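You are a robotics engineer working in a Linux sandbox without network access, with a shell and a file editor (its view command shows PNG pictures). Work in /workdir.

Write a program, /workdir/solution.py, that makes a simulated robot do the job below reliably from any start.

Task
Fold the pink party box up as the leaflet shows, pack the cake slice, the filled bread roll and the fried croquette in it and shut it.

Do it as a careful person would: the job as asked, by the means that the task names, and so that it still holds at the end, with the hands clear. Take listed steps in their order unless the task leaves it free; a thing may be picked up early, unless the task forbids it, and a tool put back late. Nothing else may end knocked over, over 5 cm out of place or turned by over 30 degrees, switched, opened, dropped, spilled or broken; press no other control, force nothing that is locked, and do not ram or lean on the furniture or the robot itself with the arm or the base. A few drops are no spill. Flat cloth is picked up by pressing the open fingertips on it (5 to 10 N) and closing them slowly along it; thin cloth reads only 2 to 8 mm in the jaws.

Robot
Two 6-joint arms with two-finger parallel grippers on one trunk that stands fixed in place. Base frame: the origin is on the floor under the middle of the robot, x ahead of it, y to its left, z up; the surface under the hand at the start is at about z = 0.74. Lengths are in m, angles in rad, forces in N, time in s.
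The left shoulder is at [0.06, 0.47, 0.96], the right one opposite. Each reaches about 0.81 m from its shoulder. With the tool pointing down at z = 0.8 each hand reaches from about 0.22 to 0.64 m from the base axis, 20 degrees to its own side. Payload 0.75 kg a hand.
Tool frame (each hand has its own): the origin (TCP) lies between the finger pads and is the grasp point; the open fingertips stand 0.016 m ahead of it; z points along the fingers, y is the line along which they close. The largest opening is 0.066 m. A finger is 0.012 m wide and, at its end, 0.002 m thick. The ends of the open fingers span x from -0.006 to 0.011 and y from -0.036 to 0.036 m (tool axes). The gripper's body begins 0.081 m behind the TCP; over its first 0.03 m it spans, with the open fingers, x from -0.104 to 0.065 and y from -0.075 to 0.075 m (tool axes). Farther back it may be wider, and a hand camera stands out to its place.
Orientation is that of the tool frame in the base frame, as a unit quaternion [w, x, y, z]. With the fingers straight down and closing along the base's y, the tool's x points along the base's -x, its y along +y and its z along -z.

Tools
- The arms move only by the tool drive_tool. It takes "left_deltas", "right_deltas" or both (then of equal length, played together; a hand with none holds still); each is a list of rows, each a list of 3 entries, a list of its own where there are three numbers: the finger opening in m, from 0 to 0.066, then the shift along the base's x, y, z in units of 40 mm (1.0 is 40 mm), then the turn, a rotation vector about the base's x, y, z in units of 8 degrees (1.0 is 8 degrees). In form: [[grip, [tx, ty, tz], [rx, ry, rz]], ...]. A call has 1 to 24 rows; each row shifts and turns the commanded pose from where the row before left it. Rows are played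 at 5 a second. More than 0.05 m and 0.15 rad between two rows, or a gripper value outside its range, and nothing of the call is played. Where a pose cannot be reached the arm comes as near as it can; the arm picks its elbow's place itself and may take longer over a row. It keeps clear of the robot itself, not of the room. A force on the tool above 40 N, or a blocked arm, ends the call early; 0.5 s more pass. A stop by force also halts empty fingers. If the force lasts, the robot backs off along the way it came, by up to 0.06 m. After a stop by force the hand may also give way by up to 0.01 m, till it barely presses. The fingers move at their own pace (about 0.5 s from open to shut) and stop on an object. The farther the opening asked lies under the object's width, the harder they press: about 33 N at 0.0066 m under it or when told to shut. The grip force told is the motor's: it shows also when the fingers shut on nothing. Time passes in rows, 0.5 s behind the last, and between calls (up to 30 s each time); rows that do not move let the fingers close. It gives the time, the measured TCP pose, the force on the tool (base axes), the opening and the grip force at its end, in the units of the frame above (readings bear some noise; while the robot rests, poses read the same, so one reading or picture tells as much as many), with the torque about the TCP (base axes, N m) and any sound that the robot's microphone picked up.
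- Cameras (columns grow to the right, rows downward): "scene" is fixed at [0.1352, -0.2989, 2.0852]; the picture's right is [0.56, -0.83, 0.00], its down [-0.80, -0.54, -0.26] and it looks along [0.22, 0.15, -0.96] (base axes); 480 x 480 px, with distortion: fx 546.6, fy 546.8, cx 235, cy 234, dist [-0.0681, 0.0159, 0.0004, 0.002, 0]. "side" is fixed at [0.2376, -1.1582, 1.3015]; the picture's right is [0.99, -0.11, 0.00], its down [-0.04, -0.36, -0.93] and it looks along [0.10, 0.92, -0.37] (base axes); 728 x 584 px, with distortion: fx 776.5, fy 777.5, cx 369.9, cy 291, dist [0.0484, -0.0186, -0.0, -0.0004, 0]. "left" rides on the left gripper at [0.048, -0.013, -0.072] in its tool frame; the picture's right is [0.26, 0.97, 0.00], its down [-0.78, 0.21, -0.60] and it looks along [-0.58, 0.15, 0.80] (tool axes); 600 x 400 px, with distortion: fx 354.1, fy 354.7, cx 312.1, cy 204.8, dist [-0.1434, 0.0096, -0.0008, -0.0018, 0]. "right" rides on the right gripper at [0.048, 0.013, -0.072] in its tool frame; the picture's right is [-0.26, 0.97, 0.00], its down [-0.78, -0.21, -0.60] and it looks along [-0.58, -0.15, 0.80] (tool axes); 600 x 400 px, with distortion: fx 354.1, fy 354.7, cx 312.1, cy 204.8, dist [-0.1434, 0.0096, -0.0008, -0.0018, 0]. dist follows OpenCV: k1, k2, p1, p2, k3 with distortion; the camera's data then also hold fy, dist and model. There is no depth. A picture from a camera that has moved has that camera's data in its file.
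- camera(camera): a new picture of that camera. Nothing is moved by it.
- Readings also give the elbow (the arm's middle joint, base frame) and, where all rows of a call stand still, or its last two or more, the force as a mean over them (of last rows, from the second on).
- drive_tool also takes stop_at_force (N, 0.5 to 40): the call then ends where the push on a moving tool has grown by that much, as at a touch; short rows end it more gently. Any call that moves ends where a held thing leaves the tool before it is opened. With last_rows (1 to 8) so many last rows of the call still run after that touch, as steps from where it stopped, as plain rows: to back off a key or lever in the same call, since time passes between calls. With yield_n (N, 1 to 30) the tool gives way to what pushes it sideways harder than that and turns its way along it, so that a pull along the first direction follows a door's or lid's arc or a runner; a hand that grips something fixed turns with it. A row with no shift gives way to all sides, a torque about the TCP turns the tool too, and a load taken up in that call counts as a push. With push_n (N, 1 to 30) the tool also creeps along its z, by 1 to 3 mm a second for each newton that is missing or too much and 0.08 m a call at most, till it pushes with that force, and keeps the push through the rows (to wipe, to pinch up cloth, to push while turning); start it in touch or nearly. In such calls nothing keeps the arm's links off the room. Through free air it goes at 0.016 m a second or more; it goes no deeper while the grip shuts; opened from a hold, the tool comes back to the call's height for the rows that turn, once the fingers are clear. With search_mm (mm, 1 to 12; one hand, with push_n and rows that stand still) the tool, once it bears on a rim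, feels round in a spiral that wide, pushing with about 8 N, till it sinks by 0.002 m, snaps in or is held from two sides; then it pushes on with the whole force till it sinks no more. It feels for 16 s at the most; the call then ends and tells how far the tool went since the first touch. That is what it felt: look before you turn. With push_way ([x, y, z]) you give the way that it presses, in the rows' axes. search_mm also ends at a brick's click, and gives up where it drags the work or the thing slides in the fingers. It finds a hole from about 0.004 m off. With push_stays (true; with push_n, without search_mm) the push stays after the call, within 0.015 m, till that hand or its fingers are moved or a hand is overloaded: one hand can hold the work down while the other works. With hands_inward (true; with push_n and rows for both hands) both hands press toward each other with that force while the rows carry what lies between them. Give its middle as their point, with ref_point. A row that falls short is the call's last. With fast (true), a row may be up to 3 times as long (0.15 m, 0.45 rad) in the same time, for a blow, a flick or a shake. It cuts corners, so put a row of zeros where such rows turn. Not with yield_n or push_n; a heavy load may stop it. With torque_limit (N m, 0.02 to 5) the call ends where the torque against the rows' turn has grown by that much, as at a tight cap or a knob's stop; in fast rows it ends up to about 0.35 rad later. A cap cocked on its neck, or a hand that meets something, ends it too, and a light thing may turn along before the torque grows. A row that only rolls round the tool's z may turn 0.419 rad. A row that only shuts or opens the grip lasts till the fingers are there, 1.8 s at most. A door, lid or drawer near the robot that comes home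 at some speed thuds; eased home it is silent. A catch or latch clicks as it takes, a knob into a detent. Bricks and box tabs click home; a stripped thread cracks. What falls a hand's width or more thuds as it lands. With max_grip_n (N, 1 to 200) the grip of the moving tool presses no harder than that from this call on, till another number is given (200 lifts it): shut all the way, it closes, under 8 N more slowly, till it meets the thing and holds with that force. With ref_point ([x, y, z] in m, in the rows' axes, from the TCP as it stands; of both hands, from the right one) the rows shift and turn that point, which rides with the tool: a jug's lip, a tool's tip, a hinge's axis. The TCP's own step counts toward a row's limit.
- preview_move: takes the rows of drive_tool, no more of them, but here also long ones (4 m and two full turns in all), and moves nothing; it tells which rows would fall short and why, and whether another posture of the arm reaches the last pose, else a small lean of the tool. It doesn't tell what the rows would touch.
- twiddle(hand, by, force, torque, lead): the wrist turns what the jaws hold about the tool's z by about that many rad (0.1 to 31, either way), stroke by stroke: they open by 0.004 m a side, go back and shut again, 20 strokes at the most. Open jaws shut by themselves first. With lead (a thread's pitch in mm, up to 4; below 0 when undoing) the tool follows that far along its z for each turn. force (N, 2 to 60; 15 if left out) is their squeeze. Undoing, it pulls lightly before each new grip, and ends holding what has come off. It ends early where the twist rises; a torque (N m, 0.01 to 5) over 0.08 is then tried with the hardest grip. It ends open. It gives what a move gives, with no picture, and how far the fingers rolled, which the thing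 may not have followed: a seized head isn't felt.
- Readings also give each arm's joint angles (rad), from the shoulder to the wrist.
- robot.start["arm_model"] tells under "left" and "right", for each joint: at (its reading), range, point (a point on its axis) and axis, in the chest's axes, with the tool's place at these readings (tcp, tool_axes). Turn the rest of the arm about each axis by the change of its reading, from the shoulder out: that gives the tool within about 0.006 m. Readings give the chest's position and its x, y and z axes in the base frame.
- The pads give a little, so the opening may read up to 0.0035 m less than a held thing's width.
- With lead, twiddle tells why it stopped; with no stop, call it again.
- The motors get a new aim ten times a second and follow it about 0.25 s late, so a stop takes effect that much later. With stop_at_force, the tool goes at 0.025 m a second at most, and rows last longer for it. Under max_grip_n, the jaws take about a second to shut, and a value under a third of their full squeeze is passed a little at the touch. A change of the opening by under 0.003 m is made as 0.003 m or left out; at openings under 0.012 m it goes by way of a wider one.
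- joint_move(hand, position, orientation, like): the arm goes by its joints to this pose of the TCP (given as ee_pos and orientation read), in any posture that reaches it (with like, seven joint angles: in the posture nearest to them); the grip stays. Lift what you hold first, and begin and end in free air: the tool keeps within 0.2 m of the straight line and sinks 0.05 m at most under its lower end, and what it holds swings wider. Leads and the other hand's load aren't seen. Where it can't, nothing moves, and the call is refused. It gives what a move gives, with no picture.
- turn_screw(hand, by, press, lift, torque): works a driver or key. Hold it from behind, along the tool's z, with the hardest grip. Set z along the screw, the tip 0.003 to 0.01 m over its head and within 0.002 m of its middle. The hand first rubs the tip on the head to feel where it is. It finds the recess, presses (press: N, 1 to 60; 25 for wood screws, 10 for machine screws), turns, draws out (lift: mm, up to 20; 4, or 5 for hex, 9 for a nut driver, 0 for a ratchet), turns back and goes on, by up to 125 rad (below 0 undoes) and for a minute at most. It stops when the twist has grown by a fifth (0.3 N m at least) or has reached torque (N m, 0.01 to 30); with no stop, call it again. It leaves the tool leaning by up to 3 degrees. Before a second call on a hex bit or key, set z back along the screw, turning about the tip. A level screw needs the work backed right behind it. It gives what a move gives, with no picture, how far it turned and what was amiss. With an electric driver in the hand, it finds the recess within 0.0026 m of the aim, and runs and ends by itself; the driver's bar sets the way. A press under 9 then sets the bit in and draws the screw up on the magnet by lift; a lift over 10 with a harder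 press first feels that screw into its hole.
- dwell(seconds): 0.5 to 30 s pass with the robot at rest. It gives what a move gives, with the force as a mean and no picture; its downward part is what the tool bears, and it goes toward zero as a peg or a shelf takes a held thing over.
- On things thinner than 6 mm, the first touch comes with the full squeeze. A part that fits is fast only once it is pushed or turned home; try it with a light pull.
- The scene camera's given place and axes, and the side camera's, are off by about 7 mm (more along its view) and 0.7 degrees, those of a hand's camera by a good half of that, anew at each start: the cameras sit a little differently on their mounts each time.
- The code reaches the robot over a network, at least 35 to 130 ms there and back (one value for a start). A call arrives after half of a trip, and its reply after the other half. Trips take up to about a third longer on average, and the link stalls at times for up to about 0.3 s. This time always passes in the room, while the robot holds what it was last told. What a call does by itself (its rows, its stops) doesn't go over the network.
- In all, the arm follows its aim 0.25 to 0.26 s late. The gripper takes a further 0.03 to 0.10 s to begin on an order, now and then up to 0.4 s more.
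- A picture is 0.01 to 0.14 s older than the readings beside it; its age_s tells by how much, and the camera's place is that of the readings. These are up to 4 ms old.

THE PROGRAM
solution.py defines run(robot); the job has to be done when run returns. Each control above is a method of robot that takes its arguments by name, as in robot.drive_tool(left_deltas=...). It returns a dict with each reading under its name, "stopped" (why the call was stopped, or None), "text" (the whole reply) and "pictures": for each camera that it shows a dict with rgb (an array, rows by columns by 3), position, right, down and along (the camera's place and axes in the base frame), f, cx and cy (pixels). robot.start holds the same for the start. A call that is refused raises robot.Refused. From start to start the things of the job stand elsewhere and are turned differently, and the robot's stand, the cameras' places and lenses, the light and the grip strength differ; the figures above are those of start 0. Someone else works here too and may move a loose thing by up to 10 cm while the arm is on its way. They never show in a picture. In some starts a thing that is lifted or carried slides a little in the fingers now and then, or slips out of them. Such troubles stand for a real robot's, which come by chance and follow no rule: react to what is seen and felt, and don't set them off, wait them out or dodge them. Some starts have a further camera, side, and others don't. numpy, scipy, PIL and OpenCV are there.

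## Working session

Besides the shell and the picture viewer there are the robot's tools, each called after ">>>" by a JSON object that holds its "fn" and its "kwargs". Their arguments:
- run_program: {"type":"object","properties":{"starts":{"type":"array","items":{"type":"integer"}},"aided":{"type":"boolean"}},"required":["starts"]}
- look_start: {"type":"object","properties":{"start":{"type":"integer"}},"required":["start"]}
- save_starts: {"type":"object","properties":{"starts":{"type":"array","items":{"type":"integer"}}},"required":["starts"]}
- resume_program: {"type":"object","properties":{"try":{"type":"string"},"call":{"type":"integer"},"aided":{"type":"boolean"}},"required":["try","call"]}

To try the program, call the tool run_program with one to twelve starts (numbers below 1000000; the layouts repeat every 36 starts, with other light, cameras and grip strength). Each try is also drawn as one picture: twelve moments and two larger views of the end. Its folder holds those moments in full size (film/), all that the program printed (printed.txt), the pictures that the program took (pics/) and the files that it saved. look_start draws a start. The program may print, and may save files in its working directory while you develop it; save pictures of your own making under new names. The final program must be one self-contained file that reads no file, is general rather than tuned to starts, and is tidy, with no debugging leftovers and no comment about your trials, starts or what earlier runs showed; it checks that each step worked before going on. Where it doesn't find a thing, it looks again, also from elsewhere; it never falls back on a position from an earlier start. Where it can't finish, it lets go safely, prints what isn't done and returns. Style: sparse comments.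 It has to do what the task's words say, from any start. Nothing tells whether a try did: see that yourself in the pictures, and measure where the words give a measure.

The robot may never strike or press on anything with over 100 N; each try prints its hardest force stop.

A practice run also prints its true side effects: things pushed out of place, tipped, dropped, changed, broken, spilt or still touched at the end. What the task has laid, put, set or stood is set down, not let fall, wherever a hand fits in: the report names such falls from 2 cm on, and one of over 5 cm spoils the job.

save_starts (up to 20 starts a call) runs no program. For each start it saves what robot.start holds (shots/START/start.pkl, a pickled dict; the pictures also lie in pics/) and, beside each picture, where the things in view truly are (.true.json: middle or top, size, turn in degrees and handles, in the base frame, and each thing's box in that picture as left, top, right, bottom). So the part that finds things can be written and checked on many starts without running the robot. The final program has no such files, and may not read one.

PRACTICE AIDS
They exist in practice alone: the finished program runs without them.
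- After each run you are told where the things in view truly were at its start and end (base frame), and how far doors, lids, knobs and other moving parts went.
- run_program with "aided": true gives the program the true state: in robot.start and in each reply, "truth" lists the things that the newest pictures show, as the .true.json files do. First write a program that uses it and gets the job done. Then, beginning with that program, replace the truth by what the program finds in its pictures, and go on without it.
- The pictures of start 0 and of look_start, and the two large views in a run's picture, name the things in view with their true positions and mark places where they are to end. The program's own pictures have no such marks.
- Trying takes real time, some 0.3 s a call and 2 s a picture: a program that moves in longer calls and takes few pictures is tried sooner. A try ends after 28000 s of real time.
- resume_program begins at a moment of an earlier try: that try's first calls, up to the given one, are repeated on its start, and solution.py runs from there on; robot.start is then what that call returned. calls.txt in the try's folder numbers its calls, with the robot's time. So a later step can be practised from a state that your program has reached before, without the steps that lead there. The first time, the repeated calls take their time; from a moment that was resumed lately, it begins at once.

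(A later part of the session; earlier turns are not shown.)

>>> {"fn": "run_program", "kwargs": {"starts": [0,3,7,13,20,34], "aided": true}}

```text
start 0: the program ran to its end; ended at 1190 s after 518 calls; force stops 0; side effects: none; picture: runs/071_start0/film.png
truly, at the start (base frame, m): pink party box middle [0.442, 0.023, 0.741], turned 6.0 degrees; cake slice middle [0.299, -0.232, 0.754], turned -64.0 degrees; pink party box inside top [0.442, 0.025, 0.743], turned 6.0 degrees; filled bread roll middle [0.508, -0.228, 0.754], turned -114.0 degrees; fried croquette middle [0.609, -0.286, 0.75], turned 136.0 degrees; pink party box left side middle [0.332, 0.012, 0.741], turned to -0.0 degrees (shut 90.0, open 0.0); pink party box inner wall middle [0.459, -0.136, 0.741], turned to -0.0 degrees (shut 90.0, open 0.0); pink party box left front ear middle [0.342, -0.08, 0.741], turned to -0.0 degrees (shut 90.0, open 0.0); pink party box left back ear middle [0.322, 0.104, 0.741], turned to 0.0 degrees (shut 90.0, open 0.0); pink party box wall top middle [0.455, -0.104, 0.741], turned to -0.0 degrees (shut 90.0, open 0.0); pink party box front wall middle [0.452, -0.072, 0.741], turned to -0.0 degrees (shut 90.0, open 0.0); pink party box back wall middle [0.432, 0.119, 0.741], turned to -0.0 degrees (shut 90.0, open 0.0); pink party box left lid wing middle [0.324, 0.201, 0.741], turned to 0.0 degrees (shut 90.0, open 0.0); pink party box lid middle [0.422, 0.209, 0.741], turned to -0.0 degrees (shut 90.0, open 0.0); pink party box right side middle [0.552, 0.035, 0.741], turned to -0.0 degrees (shut 90.0, open 0.0); pink party box right front ear middle [0.562, -0.057, 0.741], turned to -0.0 degrees (shut 90.0, open 0.0)
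truly, at the end (base frame, m): pink party box middle [0.386, 0.011, 0.741], turned -1.0 degrees; cake slice middle [0.425, 0.011, 0.757], turned 0.0 degrees; pink party box inside top [0.386, 0.013, 0.743], turned -1.0 degrees; filled bread roll middle [0.338, 0.006, 0.757], turned 74.0 degrees; fried croquette middle [0.393, 0.057, 0.753], turned -179.0 degrees; pink party box wall top middle [0.385, -0.052, 0.8], turned to 86.0 degrees (shut 90.0, open 0.0); pink party box left front ear middle [0.334, -0.052, 0.77], turned to 89.6 degrees (shut 90.0, open 0.0); pink party box front wall middle [0.385, -0.056, 0.771], turned to 89.5 degrees (shut 90.0, open 0.0); pink party box inner wall middle [0.385, -0.049, 0.771], turned to 93.3 degrees (shut 90.0, open 0.0); pink party box lid flap middle [0.385, -0.044, 0.768], turned to 84.8 degrees (shut 90.0, open 0.0); pink party box left side middle [0.305, 0.012, 0.771], turned to 91.3 degrees (shut 90.0, open 0.0); pink party box left lid wing middle [0.31, 0.017, 0.775], turned to 92.9 degrees (shut 90.0, open 0.0); pink party box right front ear middle [0.437, -0.053, 0.77], turned to 89.6 degrees (shut 90.0, open 0.0); pink party box lid middle [0.386, 0.018, 0.796], turned to 95.0 degrees (shut 90.0, open 0.0); pink party box left back ear middle [0.336, 0.075, 0.77], turned to 90.2 degrees (shut 90.0, open 0.0); pink party box back wall middle [0.387, 0.079, 0.771], turned to 88.0 degrees (shut 90.0, open 0.0)
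truly, parts that move: pink party box left side turns from 90 (shut) to 0 (open) degrees: -0 at the start, -0 to 161.1 on the way, 91.3 at the end; pink party box inner wall turns from 90 (shut) to 0 (open) degrees: -0 at the start, -0.3 to 111.1 on the way, 93.3 at the end; pink party box left front ear turns from 90 (shut) to 0 (open) degrees: -0 at the start, -78.3 to 161.8 on the way, 89.6 at the end; pink party box left back ear turns from 90 (shut) to 0 (open) degrees: 0 at the start, -78.2 to 170 on the way, 90.2 at the end; pink party box wall top turns from 90 (shut) to 0 (open) degrees: -0 at the start, -0.4 to 97 on the way, 86 at the end; pink party box front wall turns from 90 (shut) to 0 (open) degrees: -0 at the start, -0.2 to 90.5 on the way, 89.5 at the end; pink party box back wall turns from 90 (shut) to 0 (open) degrees: -0 at the start, -0.9 to 90.5 on the way, 88 at the end; pink party box left lid wing turns from 90 (shut) to 0 (open) degrees: 0 at the start, 0 to 172 on the way, 92.9 at the end
17 DONE at call 518 cpu 205

start 3: the program ran to its end; ended at 2126 s after 1125 calls; force stops 0; side effects: none; picture: runs/071_start3/film.png
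truly, at the start (base frame, m): pink party box middle [0.36, 0.214, 0.741], turned 160.0 degrees; cake slice middle [0.309, -0.135, 0.754], turned -137.0 degrees; pink party box inside top [0.359, 0.212, 0.743], turned 160.0 degrees; filled bread roll middle [0.353, -0.237, 0.754], turned -61.0 degrees; fried croquette middle [0.44, -0.207, 0.75], turned 161.0 degrees; pink party box back wall middle [0.326, 0.124, 0.741], turned to -0.0 degrees (shut 90.0, open 0.0); pink party box right back ear middle [0.224, 0.165, 0.741], turned to 0.0 degrees (shut 90.0, open 0.0); pink party box lid flap middle [0.265, -0.042, 0.741], turned to -0.0 degrees (shut 90.0, open 0.0); pink party box lid middle [0.295, 0.039, 0.741], turned to -0.0 degrees (shut 90.0, open 0.0); pink party box left lid wing middle [0.386, 0.002, 0.741], turned to 0.0 degrees (shut 90.0, open 0.0); pink party box right side middle [0.256, 0.252, 0.741], turned to -0.0 degrees (shut 90.0, open 0.0); pink party box left back ear middle [0.431, 0.089, 0.741], turned to 0.0 degrees (shut 90.0, open 0.0); pink party box left side middle [0.463, 0.175, 0.741], turned to -0.0 degrees (shut 90.0, open 0.0); pink party box right lid wing middle [0.202, 0.07, 0.741], turned to 0.0 degrees (shut 90.0, open 0.0); pink party box front wall middle [0.393, 0.304, 0.741], turned to -0.0 degrees (shut 90.0, open 0.0); pink party box right front ear middle [0.288, 0.339, 0.741], turned to -0.0 degrees (shut 90.0, open 0.0)
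truly, at the end (base frame, m): pink party box middle [0.396, 0.025, 0.741], turned -9.0 degrees; cake slice middle [0.434, 0.025, 0.757], turned 52.0 degrees; pink party box inside top [0.396, 0.027, 0.743], turned -9.0 degrees; pink party box wall top middle [0.386, -0.037, 0.8], turned to 85.4 degrees (shut 90.0, open 0.0); pink party box left front ear middle [0.335, -0.029, 0.77], turned to 89.6 degrees (shut 90.0, open 0.0); pink party box front wall middle [0.385, -0.041, 0.771], turned to 89.5 degrees (shut 90.0, open 0.0); pink party box inner wall middle [0.386, -0.034, 0.771], turned to 93.9 degrees (shut 90.0, open 0.0); pink party box lid flap middle [0.387, -0.029, 0.768], turned to 84.8 degrees (shut 90.0, open 0.0); pink party box right front ear middle [0.437, -0.046, 0.771], turned to 89.6 degrees (shut 90.0, open 0.0); pink party box lid middle [0.397, 0.032, 0.796], turned to 95.0 degrees (shut 90.0, open 0.0); pink party box left side middle [0.316, 0.038, 0.771], turned to 90.5 degrees (shut 90.0, open 0.0); pink party box left lid wing middle [0.322, 0.042, 0.775], turned to 94.5 degrees (shut 90.0, open 0.0); pink party box left back ear middle [0.355, 0.096, 0.77], turned to 89.5 degrees (shut 90.0, open 0.0); pink party box back wall middle [0.406, 0.092, 0.771], turned to 88.0 degrees (shut 90.0, open 0.0); pink party box right side middle [0.476, 0.012, 0.771], turned to 89.8 degrees (shut 90.0, open 0.0); party box leaflet middle [0.686, 0.199, 0.873], turned -93.0 degrees
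truly, parts that move: pink party box back wall turns from 90 (shut) to 0 (open) degrees: -0 at the start, -0.9 to 90.5 on the way, 88 at the end; pink party box right back ear turns from 90 (shut) to 0 (open) degrees: 0 at the start, -77.4 to 172 on the way, 89.7 at the end; pink party box lid flap turns from 90 (shut) to 0 (open) degrees: -0 at the start, -1.1 to 122.1 on the way, 84.8 at the end; pink party box lid turns from 90 (shut) to 0 (open) degrees: -0 at the start, -0.7 to 95.1 on the way, 95 at the end; pink party box left lid wing turns from 90 (shut) to 0 (open) degrees: 0 at the start, 0 to 172 on the way, 94.5 at the end; pink party box right side turns from 90 (shut) to 0 (open) degrees: -0 at the start, -0 to 160.8 on the way, 89.8 at the end; pink party box left back ear turns from 90 (shut) to 0 (open) degrees: 0 at the start, -76 to 162.9 on the way, 89.5 at the end; pink party box left side turns from 90 (shut) to 0 (open) degrees: -0 at the start, -0 to 160.4 on the way, 90.5 at the end
2 trying again: no place is found for the next step
2 trying again: no place is found for the next step
14 trying again: the box has moved
16 trying again: the croquette is not held well
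17 trying again: the box has moved
17 DONE at call 1125 cpu 225

start 7: the program ran to its end; ended at 1361 s after 609 calls; force stops 0; side effects: none; picture: runs/071_start7/film.png
truly, at the start (base frame, m): pink party box middle [0.395, 0.075, 0.741], turned -41.0 degrees; cake slice middle [0.608, -0.082, 0.754], turned 167.0 degrees; pink party box inside top [0.396, 0.076, 0.743], turned -41.0 degrees; filled bread roll middle [0.376, -0.224, 0.754], turned 155.0 degrees; fried croquette middle [0.498, -0.189, 0.75], turned -14.0 degrees; pink party box left side middle [0.311, 0.147, 0.741], turned to -0.0 degrees (shut 90.0, open 0.0); pink party box left front ear middle [0.251, 0.077, 0.741], turned to -0.0 degrees (shut 90.0, open 0.0); pink party box left back ear middle [0.372, 0.217, 0.741], turned to 0.0 degrees (shut 90.0, open 0.0); pink party box front wall middle [0.333, 0.002, 0.741], turned to -0.0 degrees (shut 90.0, open 0.0); pink party box back wall middle [0.458, 0.147, 0.741], turned to -0.0 degrees (shut 90.0, open 0.0); pink party box wall top middle [0.311, -0.022, 0.741], turned to -0.0 degrees (shut 90.0, open 0.0); pink party box inner wall middle [0.291, -0.047, 0.741], turned to -0.0 degrees (shut 90.0, open 0.0); pink party box right side middle [0.479, 0.002, 0.741], turned to -0.0 degrees (shut 90.0, open 0.0); pink party box left lid wing middle [0.445, 0.282, 0.741], turned to 0.0 degrees (shut 90.0, open 0.0); pink party box right front ear middle [0.418, -0.068, 0.741], turned to -0.0 degrees (shut 90.0, open 0.0); pink party box lid middle [0.517, 0.216, 0.741], turned to -0.0 degrees (shut 90.0, open 0.0)
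truly, at the end (base frame, m): pink party box middle [0.383, -0.085, 0.741], turned 2.0 degrees; cake slice middle [0.421, -0.103, 0.757], turned -179.0 degrees; pink party box inside top [0.383, -0.083, 0.743], turned 2.0 degrees; filled bread roll middle [0.33, -0.104, 0.757], turned -45.0 degrees; fried croquette middle [0.368, -0.051, 0.753], turned -175.0 degrees; pink party box wall top middle [0.386, -0.148, 0.799], turned to 94.1 degrees (shut 90.0, open 0.0); pink party box left front ear middle [0.334, -0.151, 0.77], turned to 89.6 degrees (shut 90.0, open 0.0); pink party box front wall middle [0.386, -0.152, 0.771], turned to 89.6 degrees (shut 90.0, open 0.0); pink party box inner wall middle [0.385, -0.145, 0.77], turned to 85.2 degrees (shut 90.0, open 0.0); pink party box left side middle [0.302, -0.089, 0.771], turned to 90.8 degrees (shut 90.0, open 0.0); pink party box right front ear middle [0.437, -0.146, 0.77], turned to 89.6 degrees (shut 90.0, open 0.0); pink party box left lid wing middle [0.301, 0.014, 0.852], turned to 90.1 degrees (shut 90.0, open 0.0); pink party box left back ear middle [0.328, -0.027, 0.77], turned to 95.9 degrees (shut 90.0, open 0.0); pink party box lid flap middle [0.378, 0.033, 0.916], turned to 72.6 degrees (shut 90.0, open 0.0); pink party box right side middle [0.464, -0.082, 0.771], turned to 90.8 degrees (shut 90.0, open 0.0); pink party box lid middle [0.377, 0.037, 0.844], turned to 26.8 degrees (shut 90.0, open 0.0)
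truly, parts that move: pink party box left side turns from 90 (shut) to 0 (open) degrees: -0 at the start, -0 to 161 on the way, 90.8 at the end; pink party box left front ear turns from 90 (shut) to 0 (open) degrees: -0 at the start, -78 to 163.1 on the way, 89.6 at the end; pink party box left back ear turns from 90 (shut) to 0 (open) degrees: 0 at the start, -78 to 172 on the way, 95.9 at the end; pink party box front wall turns from 90 (shut) to 0 (open) degrees: -0 at the start, -0 to 90.5 on the way, 89.6 at the end; pink party box back wall turns from 90 (shut) to 0 (open) degrees: -0 at the start, -0.4 to 90.7 on the way, 47.5 at the end; pink party box wall top turns from 90 (shut) to 0 (open) degrees: -0 at the start, -0 to 96.5 on the way, 94.1 at the end; pink party box inner wall turns from 90 (shut) to 0 (open) degrees: -0 at the start, -0 to 110.8 on the way, 85.2 at the end; pink party box right side turns from 90 (shut) to 0 (open) degrees: -0 at the start, -0 to 160.9 on the way, 90.8 at the end
16 trying again: the croquette has moved
16 trying again: the box has moved
16 trying again: the box has moved
17 trying again: no place is found for the next step
17 trying again: no place is found for the next step
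17 trying again: no place is found for the next step
17 trying again: no place is found for the next step
17 NOT DONE shut the lid cpu 197

start 13: the program ran to its end; ended at 1313 s after 622 calls; force stops 1, the hardest at 40 N; side effects: none; picture: runs/071_start13/film.png
truly, at the start (base frame, m): pink party box middle [0.298, 0.002, 0.741], turned -8.0 degrees; cake slice middle [0.498, -0.076, 0.754], turned 99.0 degrees; pink party box inside top [0.298, 0.004, 0.743], turned -8.0 degrees; filled bread roll middle [0.272, -0.262, 0.754], turned 39.0 degrees; fried croquette middle [0.346, -0.31, 0.75], turned 86.0 degrees; pink party box left side middle [0.189, 0.018, 0.741], turned to -0.0 degrees (shut 90.0, open 0.0); pink party box back wall middle [0.312, 0.097, 0.741], turned to -0.0 degrees (shut 90.0, open 0.0); pink party box front wall middle [0.285, -0.092, 0.741], turned to -0.0 degrees (shut 90.0, open 0.0); pink party box inner wall middle [0.275, -0.156, 0.741], turned to -0.0 degrees (shut 90.0, open 0.0); pink party box wall top middle [0.28, -0.125, 0.741], turned to -0.0 degrees (shut 90.0, open 0.0); pink party box right side middle [0.408, -0.013, 0.741], turned to -0.0 degrees (shut 90.0, open 0.0); pink party box left back ear middle [0.202, 0.11, 0.741], turned to 0.0 degrees (shut 90.0, open 0.0); pink party box left front ear middle [0.176, -0.074, 0.741], turned to -0.0 degrees (shut 90.0, open 0.0); pink party box right front ear middle [0.394, -0.105, 0.741], turned to -0.0 degrees (shut 90.0, open 0.0); pink party box right back ear middle [0.421, 0.078, 0.741], turned to 0.0 degrees (shut 90.0, open 0.0); pink party box lid middle [0.325, 0.187, 0.741], turned to -0.0 degrees (shut 90.0, open 0.0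)
truly, at the end (base frame, m): pink party box middle [0.366, 0.006, 0.741], turned 2.0 degrees; cake slice middle [0.411, 0.005, 0.756], turned 176.0 degrees; pink party box inside top [0.366, 0.007, 0.743], turned 2.0 degrees; filled bread roll middle [0.319, 0.004, 0.757], turned 104.0 degrees; fried croquette middle [0.371, 0.048, 0.753], turned 179.0 degrees; pink party box wall top middle [0.369, -0.058, 0.8], turned to 81.1 degrees (shut 90.0, open 0.0); pink party box right front ear middle [0.42, -0.056, 0.77], turned to 89.6 degrees (shut 90.0, open 0.0); pink party box front wall middle [0.369, -0.061, 0.771], turned to 89.6 degrees (shut 90.0, open 0.0); pink party box inner wall middle [0.368, -0.054, 0.772], turned to 98.1 degrees (shut 90.0, open 0.0); pink party box left front ear middle [0.317, -0.06, 0.77], turned to 89.6 degrees (shut 90.0, open 0.0); pink party box lid middle [0.362, 0.093, 0.847], turned to 52.7 degrees (shut 90.0, open 0.0); pink party box left lid wing middle [0.287, 0.068, 0.844], turned to 92.3 degrees (shut 90.0, open 0.0); pink party box right side middle [0.447, 0.009, 0.771], turned to 90.7 degrees (shut 90.0, open 0.0); pink party box lid flap middle [0.364, 0.054, 0.909], turned to 69.9 degrees (shut 90.0, open 0.0); pink party box back wall middle [0.362, 0.09, 0.764], turned to 51.5 degrees (shut 90.0, open 0.0); pink party box right lid wing middle [0.436, 0.075, 0.845], turned to 100.8 degrees (shut 90.0, open 0.0)
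truly, parts that move: pink party box left side turns from 90 (shut) to 0 (open) degrees: -0 at the start, -0 to 161.4 on the way, 91.3 at the end; pink party box back wall turns from 90 (shut) to 0 (open) degrees: -0 at the start, -0.8 to 90.6 on the way, 51.5 at the end; pink party box front wall turns from 90 (shut) to 0 (open) degrees: -0 at the start, -0 to 90.5 on the way, 89.6 at the end; pink party box inner wall turns from 90 (shut) to 0 (open) degrees: -0 at the start, -0 to 105.5 on the way, 98.1 at the end; pink party box wall top turns from 90 (shut) to 0 (open) degrees: -0 at the start, -0 to 96.9 on the way, 81.1 at the end; pink party box right side turns from 90 (shut) to 0 (open) degrees: -0 at the start, -0 to 160.9 on the way, 90.7 at the end; pink party box left back ear turns from 90 (shut) to 0 (open) degrees: 0 at the start, -78.9 to 160.3 on the way, 89 at the end; pink party box left front ear turns from 90 (shut) to 0 (open) degrees: -0 at the start, -78.9 to 158.9 on the way, 89.6 at the end
17 trying again: stopped in row 2 (left hand): the force on the tool pass
17 while looking again: not found: croquette
17 trying again: no place is found for the next step
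17 while looking again: not found: croquette
17 while looking again: not found: croquette
17 trying again: no place is found for the next step
17 while looking again: not found: croquette
17 NOT DONE shut the lid cpu 166

start 20: the program ran to its end; ended at 1346 s after 615 calls; force stops 0; side effects: none; picture: runs/071_start20/film.png
truly, at the start (base frame, m): pink party box middle [0.416, 0.217, 0.741], turned -21.0 degrees; cake slice middle [0.309, -0.079, 0.754], turned 63.0 degrees; pink party box inside top [0.416, 0.219, 0.743], turned -21.0 degrees; filled bread roll middle [0.413, -0.154, 0.754], turned 59.0 degrees; fried croquette middle [0.427, -0.046, 0.75], turned 52.0 degrees; pink party box left side middle [0.313, 0.257, 0.741], turned to -0.0 degrees (shut 90.0, open 0.0); pink party box left back ear middle [0.346, 0.344, 0.741], turned to 0.0 degrees (shut 90.0, open 0.0); pink party box back wall middle [0.45, 0.307, 0.741], turned to -0.0 degrees (shut 90.0, open 0.0); pink party box left front ear middle [0.279, 0.171, 0.741], turned to -0.0 degrees (shut 90.0, open 0.0); pink party box left lid wing middle [0.393, 0.43, 0.741], turned to 0.0 degrees (shut 90.0, open 0.0); pink party box front wall middle [0.381, 0.128, 0.741], turned to -0.0 degrees (shut 90.0, open 0.0); pink party box lid middle [0.483, 0.391, 0.741], turned to -0.0 degrees (shut 90.0, open 0.0); pink party box right side middle [0.519, 0.177, 0.741], turned to -0.0 degrees (shut 90.0, open 0.0); pink party box right back ear middle [0.552, 0.264, 0.741], turned to 0.0 degrees (shut 90.0, open 0.0); pink party box wall top middle [0.369, 0.098, 0.741], turned to -0.0 degrees (shut 90.0, open 0.0); pink party box inner wall middle [0.358, 0.068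, 0.741], turned to -0.0 degrees (shut 90.0, open 0.0)
truly, at the end (base frame, m): pink party box middle [0.374, 0.053, 0.741], turned 8.0 degrees; cake slice middle [0.428, 0.049, 0.757], turned -171.0 degrees; pink party box inside top [0.374, 0.055, 0.743], turned 8.0 degrees; filled bread roll middle [0.38, 0.021, 0.757], turned -65.0 degrees; fried croquette middle [0.334, 0.097, 0.753], turned 12.0 degrees; pink party box lid flap middle [0.34, 0.285, 0.833], turned to 69.8 degrees (shut 90.0, open 0.0); pink party box lid middle [0.349, 0.229, 0.786], turned to -0.6 degrees (shut 90.0, open 0.0); pink party box right lid wing middle [0.421, 0.235, 0.807], turned to 101.0 degrees (shut 90.0, open 0.0); pink party box left lid wing middle [0.274, 0.213, 0.807], turned to 91.4 degrees (shut 90.0, open 0.0)
truly, parts that move: pink party box left side turns from 90 (shut) to 0 (open) degrees: -0 at the start, -0 to 160.1 on the way, 88.7 at the end; pink party box left back ear turns from 90 (shut) to 0 (open) degrees: 0 at the start, -75.1 to 171.2 on the way, 89.5 at the end; pink party box back wall turns from 90 (shut) to 0 (open) degrees: -0 at the start, -0.6 to 68.5 on the way, 22.2 at the end; pink party box left front ear turns from 90 (shut) to 0 (open) degrees: -0 at the start, -75.2 to 158.7 on the way, 89.6 at the end; pink party box left lid wing turns from 90 (shut) to 0 (open) degrees: 0 at the start, 0 to 172 on the way, 91.4 at the end; pink party box front wall turns from 90 (shut) to 0 (open) degrees: -0 at the start, -0 to 90.5 on the way, 89.6 at the end; pink party box lid turns from 90 (shut) to 0 (open) degrees: -0 at the start, -0.8 to 10.3 on the way, -0.6 at the end; pink party box right side turns from 90 (shut) to 0 (open) degrees: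 -0 at the start, -0 to 160.9 on the way, 90 at the end
16 trying again: the box has moved
16 trying again: the box has moved
16 trying again: the box has moved
16 trying again: the box has moved
16 trying again: the box has moved
16 NOT DONE pack the croquette cpu 198

start 34: the program ran to its end; ended at 1709 s after 820 calls; force stops 0; side effects: cajita bun broken; picture: runs/071_start34/film.png
truly, at the start (base frame, m): pink party box middle [0.304, 0.119, 0.741], turned -9.0 degrees; cake slice middle [0.326, -0.173, 0.754], turned -179.0 degrees; pink party box inside top [0.305, 0.121, 0.743], turned -9.0 degrees; filled bread roll middle [0.438, -0.114, 0.754], turned 145.0 degrees; fried croquette middle [0.291, -0.304, 0.75], turned 66.0 degrees; pink party box right front ear middle [0.399, 0.01, 0.741], turned to -0.0 degrees (shut 90.0, open 0.0); pink party box front wall middle [0.289, 0.024, 0.741], turned to -0.0 degrees (shut 90.0, open 0.0); pink party box right side middle [0.414, 0.101, 0.741], turned to -0.0 degrees (shut 90.0, open 0.0); pink party box wall top middle [0.284, -0.008, 0.741], turned to -0.0 degrees (shut 90.0, open 0.0); pink party box inner wall middle [0.279, -0.039, 0.741], turned to -0.0 degrees (shut 90.0, open 0.0); pink party box right back ear middle [0.428, 0.193, 0.741], turned to 0.0 degrees (shut 90.0, open 0.0); pink party box back wall middle [0.32, 0.213, 0.741], turned to -0.0 degrees (shut 90.0, open 0.0); party box leaflet middle [0.618, 0.112, 0.873], turned -94.0 degrees; pink party box left front ear middle [0.18, 0.045, 0.741], turned to -0.0 degrees (shut 90.0, open 0.0); pink party box left side middle [0.195, 0.137, 0.741], turned to -0.0 degrees (shut 90.0, open 0.0); pink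 party box left back ear middle [0.21, 0.228, 0.741], turned to 0.0 degrees (shut 90.0, open 0.0)
truly, at the end (base frame, m): pink party box middle [0.411, 0.0, 0.741], turned 1.0 degrees; cake slice middle [0.461, 0.043, 0.757], turned -4.0 degrees; pink party box inside top [0.41, 0.002, 0.743], turned 1.0 degrees; filled bread roll middle [0.354, -0.034, 0.753], turned 16.0 degrees; fried croquette middle [0.291, -0.304, 0.75], turned 66.0 degrees; pink party box lid flap middle [0.405, 0.222, 0.85], turned to 67.5 degrees (shut 90.0, open 0.0); pink party box left lid wing middle [0.33, 0.163, 0.813], turned to 91.4 degrees (shut 90.0, open 0.0); pink party box wall top middle [0.412, -0.064, 0.8], turned to 76.0 degrees (shut 90.0, open 0.0); pink party box lid middle [0.406, 0.174, 0.793], turned to 12.8 degrees (shut 90.0, open 0.0); pink party box front wall middle [0.412, -0.067, 0.771], turned to 89.7 degrees (shut 90.0, open 0.0); pink party box right front ear middle [0.465, -0.062, 0.771], turned to 89.9 degrees (shut 90.0, open 0.0); pink party box inner wall middle [0.412, -0.06, 0.772], turned to 103.1 degrees (shut 90.0, open 0.0); pink party box left front ear middle [0.359, -0.065, 0.771], turned to 89.9 degrees (shut 90.0, open 0.0); pink party box right lid wing middle [0.479, 0.167, 0.813], turned to 100.9 degrees (shut 90.0, open 0.0); pink party box right side middle [0.493, 0.002, 0.771], turned to 88.4 degrees (shut 90.0, open 0.0); pink party box left side middle [0.328, -0.002, 0.771], turned to 88.5 degrees (shut 90.0, open 0.0)
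truly, parts that move: pink party box right front ear turns from 90 (shut) to 0 (open) degrees: -0 at the start, -27.9 to 151.4 on the way, 89.9 at the end; pink party box front wall turns from 90 (shut) to 0 (open) degrees: -0 at the start, -0 to 90.5 on the way, 89.7 at the end; pink party box right side turns from 90 (shut) to 0 (open) degrees: -0 at the start, -0 to 147.2 on the way, 88.4 at the end; pink party box wall top turns from 90 (shut) to 0 (open) degrees: -0 at the start, -0 to 96.6 on the way, 76 at the end; pink party box inner wall turns from 90 (shut) to 0 (open) degrees: -0 at the start, -0 to 110.1 on the way, 103.1 at the end; pink party box right back ear turns from 90 (shut) to 0 (open) degrees: 0 at the start, -27.9 to 154.1 on the way, 84.6 at the end; pink party box back wall turns from 90 (shut) to 0 (open) degrees: -0 at the start, -0.8 to 65.4 on the way, 19.1 at the end; pink party box left front ear turns from 90 (shut) to 0 (open) degrees: -0 at the start, -76.9 to 163.7 on the way, 89.9 at the end
2 trying again: no place is found for the next step
9 trying again: a side is out of reach
15 trying again: the bread roll has slipped
15 while looking again: not found: bread roll
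15 while looking again: not found: bread roll
15 trying again: no way is found to move the bread roll
15 while looking again: not found: bread roll
15 NOT DONE pack the bread roll cpu 237
```

```bash
cd /workdir; for s in 7; do echo "##### $s"; sed -n '/=== step 13/,$p' runs/071_start$s/log.txt | cut -c1-220; done
```

```text
##### 7
=== step 13 raise the back wall from call 386 cpu 162
goal [385.  10.   0.] m=19
drag [385.  10.   0.] m=26 r:26(things) c=0 z=[0. 0.] b=[ 0. -1.] 0
#389 confirm 33/0 at 418,-125,1 err [2.  3.9 0.3] |
  #390 approach r:e=[1 2 0] F=[1 1 2] g=48 |
  #391 pinch r:e=[ 3 -1 -1] F=[0 1 2] g=48 |
  #392 shut r:e=[ 3 -2 -3] F=[2 3 4] g=2 | box=419,-129,1
  #393 pull r:e=[-1 -1  1] F=[-4 -9  1] g=2 | box=386,6,0
  #394 open r:e=[-1  0  1] F=[-3 -7  2] g=24 | box=387,6,-1
  #395 let_go r:e=[0 1 0] F=[ 2  1 -3] g=24 |
#400 inspect 802/4 at 387,10,-0 err [0.3 4.3 0.6] |
plan [387.  10.  -0.] m=19 l:30(j11) c=0 z=[0. 0.] b=[0. 1.] 0 r:19(things) c=2 z=[-0.2  0.3] b=[ 0.2 -0.9] 0
#404 confirm 101/11 at 388,11,-0 err [0.8 5.4 0.9] |
  #405 approach l:e=[-1 -1  2] F=[ 1 -1  3] g=36 r:e=[-2  3  2] F=[1 2 2] g=0 |
  #406 press r:e=[-3  2  4] F=[ -9 -10  13] g=0 | box=387,7,-1
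  #407 press r:e=[0 0 0] F=[ 2  2 26] g=0 |
#408 confirm 40/1 at 388,11,-0 err [1.4 3.9 0.8] |
  #409 raise_back l:e=[-2  0  0] F=[ 0 -2  3] g=36 |
  #410 shut l:e=[-3  1 -1] F=[-2  0  4] g=2 | llw=91
  #412 raise_back l:e=[-3  0  0] F=[-4  9  0] g=2 | bw=69 lid=4
  #413 raise_back l:e=[-3  0  0] F=[ 3 -8 -2] g=3 | bw=47 lid=7
  #414 open l:e=[-1  3 -1] F=[ 4 -6 -2] g=30 | bw=27
  #415 raise_back l:e=[-1  2 -1] F=[-5  8  0] g=30 |
  #416 let_go r:e=[ 5 -3  0] F=[ 8  7 -2] g=0 |
#421 inspect 783/2 750/11 795/8 at 388,10,-0 err [1.  3.5 0.6] bw~28(27) lid~-2(-0) | lid=-0
=== step 14 pack the cake slice from call 421 cpu 166
plan [388.  10.  -0.] m=13 l:22(things) c=0 z=[-0.  -0.6] b=[ 1. -0.] 0 r:13(things) c=0 z=[0.  0.6] b=[ 1. -0.] 0
grasp cake [ 525. -361.] err [3.8 2.3] 1 t0
carry [430.   8.] m=7 r:7(things) c=4 z=[ 0.2 -0.1] b=[-0.9  0.4] 0
  #425 carry r:e=[ 0  1 -1] F=[ 2 -1  2] g=63 |
  #426 carry r:e=[ 1 -1  0] F=[-6 -2  2] g=63 |
  #427 shut r:e=[ 3 -1  0] F=[-4 -2  3] g=36 |
  #429 carry r:e=[-4  1  0] F=[ -8 -11  -1] g=36 |
#430 confirm 240/4 at 388,11,-0 err [0.5 4.2 0.6] |
  #431 carry r:e=[-2  2  0] F=[1 1 3] g=36 |
  #432 open r:e=[-3  1 -3] F=[1 3 2] g=49 |
  #433 carry r:e=[ 4 -4  0] F=[ -8 -11  -1] g=66 |
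carried cake [422.  11.] err [-1.5  2.8] -0 t0 in box axes [34.9 -0.1]
=== step 15 pack the bread roll from call 434 cpu 168
plan [388.  11.  -0.] m=13 l:22(things) c=0 z=[-0.  -0.6] b=[ 1. -0.] 0 r:13(things) c=0 z=[0.  0.6] b=[ 1. -0.] 0
grasp brea [ 376. -280.] err [5.2 3.5] -66 t0
carry [344.   6.] m=7 r:7(things) c=0 z=[0. 0.] b=[ 0.5 -0.9] 0
  #439 carry r:e=[ 1 -2 -4] F=[1 1 3] g=66 |
  #440 carry r:e=[ 0 -3 -4] F=[0 2 3] g=66 |
  #441 shut r:e=[-1 -5 -6] F=[0 0 2] g=42 |
  #442 carry r:e=[-3 -2 -3] F=[-5 -9  0] g=42 |
#443 confirm 268/0 at 388,11,-0 err [0.6 4.  0.6] |
  #444 carry r:e=[-3  0 -3] F=[0 1 2] g=42 |
  #445 open r:e=[-5 -2 -5] F=[-4 -8  3] g=58 |
  #446 carry r:e=[-4  0 -2] F=[ 7 11 -2] g=66 |
carried brea [342.   7.] err [5.2 3.2] 52 t0 in box axes [-45.4  -4.1]
=== step 16 pack the croquette from call 447 cpu 175
plan [388.  11.  -0.] m=14 l:22(things) c=0 z=[-0.  -0.6] b=[ 1. -0.] 0 r:14(things) c=0 z=[0.  0.6] b=[ 1. -0.] 0
trying again: the croquette has moved
  #450 let_go r:e=[-1 -3 -6] F=[-14  -3   1] g=66 |
  #451 let_go r:e=[ 0 -2 -6] F=[-14  -4   0] g=66 |
#455 inspect 777/6 at 388,10,-0 err [0.9 3.1 0.6] |
table 238.0 -500.0 foods cake [425.  11.] err [1.2 3.1] 0 t0 brea [339.   6.] err [2.1 2.2] 52 t0 croq [ 454. -287.] err [3.  4.9] 0 t0
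plan [388.  10.  -0.] m=14 l:23(things) c=0 z=[-0.  -0.6] b=[ 1. -0.] 0 r:14(things) c=0 z=[0.  0.6] b=[ 1. -0.] 0
grasp croq [ 453. -288.] err [2.2 3.9] 1 t0
carry [381.  55.] m=9 r:9(things) c=7 z=[ 0.3 -0.3] b=[-0.6  0.7] 0
  #461 carry r:e=[ 0 -4 -3] F=[1 2 2] g=44 |
  #462 carry r:e=[ 0 -4 -2] F=[-4 -3  3] g=44 |
  #463 shut r:e=[ 2 -4 -3] F=[-3 -2  4] g=23 |
  #465 carry r:e=[-4  0 -4] F=[ -6 -12   0] g=23 |
#466 confirm 257/0 at 388,11,-0 err [0.6 3.7 0.7] |
  #467 carry r:e=[ 3 10 23] F=[-1 -2 14] g=23 | lbe=87 box=387,7,-1 t6
  #468 open r:e=[ 4 11 21] F=[ 2  4 11] g=32 | box=387,8,-1 t11
  #469 carry r:e=[ 5 -4 -1] F=[ -5 -10   0] g=66 | lbe=90 box=378,7,2
carried croq [331.  18.] err [-38.7 -40.3] 2 t0 in box axes [-56.4   6.7]
plan [388.  11.  -0.] m=14 l:23(things) c=0 z=[-0.  -0.6] b=[ 1. -0.] 0 r:14(things) c=0 z=[0.  0.6] b=[ 1. -0.] 0
grasp croq [371.  61.] err [1.  2.7] 1 t0
carry [388.  51.] m=5 r:5(things) c=3 z=[0.4 0.1] b=[-0.9 -0.1] 0
  #478 carry r:e=[-3  0 -2] F=[ -4 -10   2] g=44 |
  #479 carry r:e=[3 1 2] F=[ -6 -11   4] g=44 | bw=18 box=379,8,2
  #480 shut r:e=[5 1 1] F=[-5 -9  4] g=24 | bw=22 box=380,8,2
  #481 carry r:e=[ 4 -4 -3] F=[ -7 -12   0] g=23 | bw=18 lbe=85 rbe=86 box=385,11,-13 t31
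#482 confirm 0/225 at 388,11,-0 err [ 2.6 -0.3 12.7] bw~28(18) |
#483 confirm 0/233 at 388,11,-0 err [ 2.6 -0.3 12.7] bw~28(18) |
  #484 carry r:e=[-4  2  2] F=[ -4 -10   4] g=23 | bw=23 lbe=92 box=370,10,4
  #485 open r:e=[-3  3  0] F=[-2 -4  4] g=66 | box=369,23,4
trying again: the box has moved
  #486 let_go r:e=[-3  3  1] F=[ 4 11 -3] g=66 |
  #487 let_go r:e=[-3  2  0] F=[ 5 11 -2] g=66 |
#492 inspect 702/61 at 370,25,4 err [1.5 2.4 0.3] |
table 238.0 -500.0 foods cake [407.  -8.] err [-0.  3.] -0 t0 brea [324. -10.] err [1.6 1. ] 41 t0 croq [363.  74.] err [2.9 2.8] 4 t0
plan [370.  25.   4.] m=14 l:17(j7) c=0 z=[ 0.  -0.6] b=[1.  0.1] 0 r:14(things) c=0 z=[-0.   0.6] b=[1.  0.1] 0
grasp croq [361.  74.] err [1.3 3.3] -0 t0
carry [367.  70.] m=9 r:9(things) c=6 z=[0.4 0.1] b=[-0.9 -0.2] 0
  #499 carry r:e=[-3  0 -2] F=[ -5 -10   2] g=44 |
  #500 carry r:e=[ 5 -2  1] F=[ -6 -12   4] g=44 | box=369,24,3
  #501 shut r:e=[ 5 -2  1] F=[-4 -6  3] g=22 | box=370,20,5
  #502 carry r:e=[ 4 -4 -1] F=[ -6 -12  -1] g=22 | lbe=89 box=369,51,10
#503 confirm 0/128 at 370,25,4 err [  1.5 -25.6  -5.7] |
#504 confirm 0/118 at 370,25,4 err [  1.5 -25.6  -5.7] |
  #505 carry r:e=[-4  2  0] F=[-4 -9  3] g=22 | lid=-2
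  #506 open r:e=[-4  1 -2] F=[ -4 -11   2] g=66 | lbe=86 box=360,63,4
trying again: the box has moved
  #507 let_go r:e=[-2  2  1] F=[ 4 11 -3] g=66 |
  #508 let_go r:e=[-2  2  1] F=[ 4 11 -2] g=66 |
#513 inspect 0/370 at 370,25,4 err [ 10.5 -37.6   0.3] |
#517 inspect 525/40 at 361,65,5 err [1.3 1.8 0.8] |
table 238.0 -500.0 foods cake [400.  33.] err [0.8 2.7] 1 t0 brea [313.  32.] err [1.5 0.7] 42 t0 croq [345.  88.] err [0.2 2.2] 1 t0
=== step 17 shut the lid from call 519 cpu 182
plan [361.  65.   5.] m=14 l:18(j7) c=0 z=[ 0.1 -0.6] b=[1.  0.1] 0 r:14(things) c=0 z=[-0.   0.6] b=[1.  0.1] 0
#521 confirm 90/9 at 363,66,5 err [2.8 2.9 1. ] |
  #522 approach r:e=[ 1  4 -1] F=[1 2 2] g=0 |
  #523 press r:e=[ 2  1 -1] F=[-1  0 10] g=0 |
  #524 press r:e=[ 0  2 -1] F=[-6 -6 12] g=0 |
#525 confirm 43/2 at 363,66,5 err [3.4 2.6 1.2] |
  #527 shut_lid l:e=[3 1 4] F=[-4  4  3] g=66 | iw=85 bw=85 lid=12 lbe=90 rbe=90 box=365,15,3
  #528 shut_lid r:e=[ 5 -2 -2] F=[ 5  5 -2] g=0 | bw=65 box=368,-23,3
  #529 shut_lid l:e=[3 0 4] F=[-5  5  3] g=66 r:e=[-1  1 -2] F=[-5 -6  0] g=0 | box=368,-24,3
  #530 shut_lid r:e=[-4  4 -1] F=[-4 -6  2] g=0 |
  #531 shut_lid r:e=[-3  4 -1] F=[1 1 3] g=0 l:e=[2 1 1] F=[-3  4  3] g=66 | box=368,-25,3
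  #532 shut_lid r:e=[ 2  1 -2] F=[0 0 2] g=0 l:e=[2 0 4] F=[-3  2  6] g=66 | bw=61 box=368,-28,3
  #533 shut_lid r:e=[ 6 -3 -2] F=[ 5  5 -3] g=0 |
  #534 shut_lid l:e=[4 4 1] F=[-2  3  4] g=66 | bw=51 box=372,-58,3
  #535 shut_lid r:e=[ -5  -2 -13] F=[-1 -1  2] g=0 |
  #536 shut_lid l:e=[4 3 4] F=[ 0 -1 -3] g=66 r:e=[ 0  2 -4] F=[ 0  0 -4] g=0 | bw=53 lid=9
#541 inspect 165/448 173/436 0/323 0/349 0/376 at 363,66,5 err [ -8.6 123.6   2.2] bw~27(33) lid~-1(6) | bw=33 lid=6
#545 inspect 535/98 669/85 291/179 344/125 529/13 at 376,-57,3 err [3.7 0.6 0.3] bw~33(33) lid~6(6) |
  leaves lf=70(70)?0.54/0.33
goal None m=-7
trying again: no place is found for the next step
#549 inspect 566/0 at 375,-57,4 err [3.5 1.1 0.5] |
table 238.0 -500.0 foods cake [412. -76.] err [1.7 3.2] 1 t0 brea [323. -76.] err [3.  1.9] 44 t0 croq [358. -22.] err [0.9 2.8] -1 t0
plan [375. -57.   4.] m=7 l:7(things) c=0 z=[ 0.  -0.6] b=[1.  0.1] 0 r:15(things) c=0 z=[-0.   0.6] b=[1.  0.1] 0
#553 confirm 123/0 at 377,-56,3 err [4.9 1.8 0.4] |
  #554 approach r:e=[ 2 -2 -1] F=[1 2 2] g=0 |
  #555 press r:e=[ 1 -1  0] F=[-4 -2  8] g=0 |
  #556 press r:e=[0 0 0] F=[-2  0 13] g=0 |
#557 confirm 43/1 at 376,-57,3 err [4.1 1.3 0.4] |
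  #559 shut_lid l:e=[ 3 -3  8] F=[-5  8  2] g=65 | bw=90 lid=49
  #560 shut_lid r:e=[ 4  0 -2] F=[ 5  3 -4] g=0 | box=373,-60,3
  #561 shut_lid l:e=[ 4 -6 13] F=[-5  7  6] g=66 r:e=[ 0  1 -2] F=[-5 -4  0] g=0 | lid=51 box=373,-63,3
  #562 shut_lid r:e=[ 0  1 -1] F=[-4 -6  3] g=0 | lf=114 box=373,-63,2
  #563 shut_lid r:e=[-1  3  0] F=[1 0 3] g=0 l:e=[ 5 -8 22] F=[-7 10 16] g=65 | lf=117 box=374,-67,2
  #564 shut_lid r:e=[ 1  0 -1] F=[1 0 3] g=0 l:e=[  7 -10  31] F=[-5  8 22] g=64 | lf=111 lbe=92 rbe=92 box=376,-70,2
  #565 shut_lid r:e=[ 2 -1 -1] F=[ 6  4 -3] g=0 | lf=71
  #566 shut_lid l:e=[  9 -13  44] F=[-11  13  32] g=64 | lid=48 lbe=98 rbe=98 box=378,-73,2
  #567 shut_lid r:e=[-2 -4 -8] F=[ 0 -1  3] g=0 | lf=124 box=382,-74,3
  #568 shut_lid l:e=[ 6  1 11] F=[ 0  0 -3] g=66 r:e=[ 3 -3 -1] F=[ 0  0 -4] g=0 | lid=37 lf=73 box=383,-85,2
#573 inspect 118/287 233/159 282/153 492/9 285/262 at 385,-80,3 err [2.5 4.5 1.3] bw~47(91) lid~27(27) | lid=27 lbe=96
  leaves lf=72(73)
goal None m=-7
trying again: no place is found for the next step
#577 inspect 665/1 at 385,-82,3 err [2.5 3.  0.9] | bw=48
table 238.0 -500.0 foods croq [369. -50.] err [1.2 1.5] -2 t0 cake [ 420. -100.] err [-0.5  3.2] -1 t0 brea [ 334. -102.] err [3.7 2.3] 45 t0
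goal None m=-7
trying again: no place is found for the next step
#586 inspect 671/3 at 385,-82,3 err [2.3 2.6 1. ] |
table 238.0 -500.0 foods croq [369. -49.] err [1.2 2.1] -3 t0 cake [ 421. -100.] err [-0.3  3.2] -1 t0 brea [ 334. -102.] err [3.6 2.3] 45 t0
goal None m=-7
trying again: no place is found for the next step
#595 inspect 660/4 at 385,-83,3 err [2.4 2.4 1. ] |
table 238.0 -500.0 foods croq [369. -49.] err [1.4 1.9] -3 t0 cake [ 420. -100.] err [-0.5  3.2] -1 t0 brea [ 334. -102.] err [3.7 2.4] 45 t0
goal None m=-7
trying again: no place is found for the next step
#604 inspect 666/3 at 385,-83,3 err [2.4 2.3 1. ] |
table 238.0 -500.0 foods croq [370. -49.] err [1.7 2.4] -3 t0 cake [ 421. -100.] err [-0.1  3.3] -1 t0 brea [ 334. -102.] err [3.7 2.3] 45 t0
NOT DONE shut the lid
```

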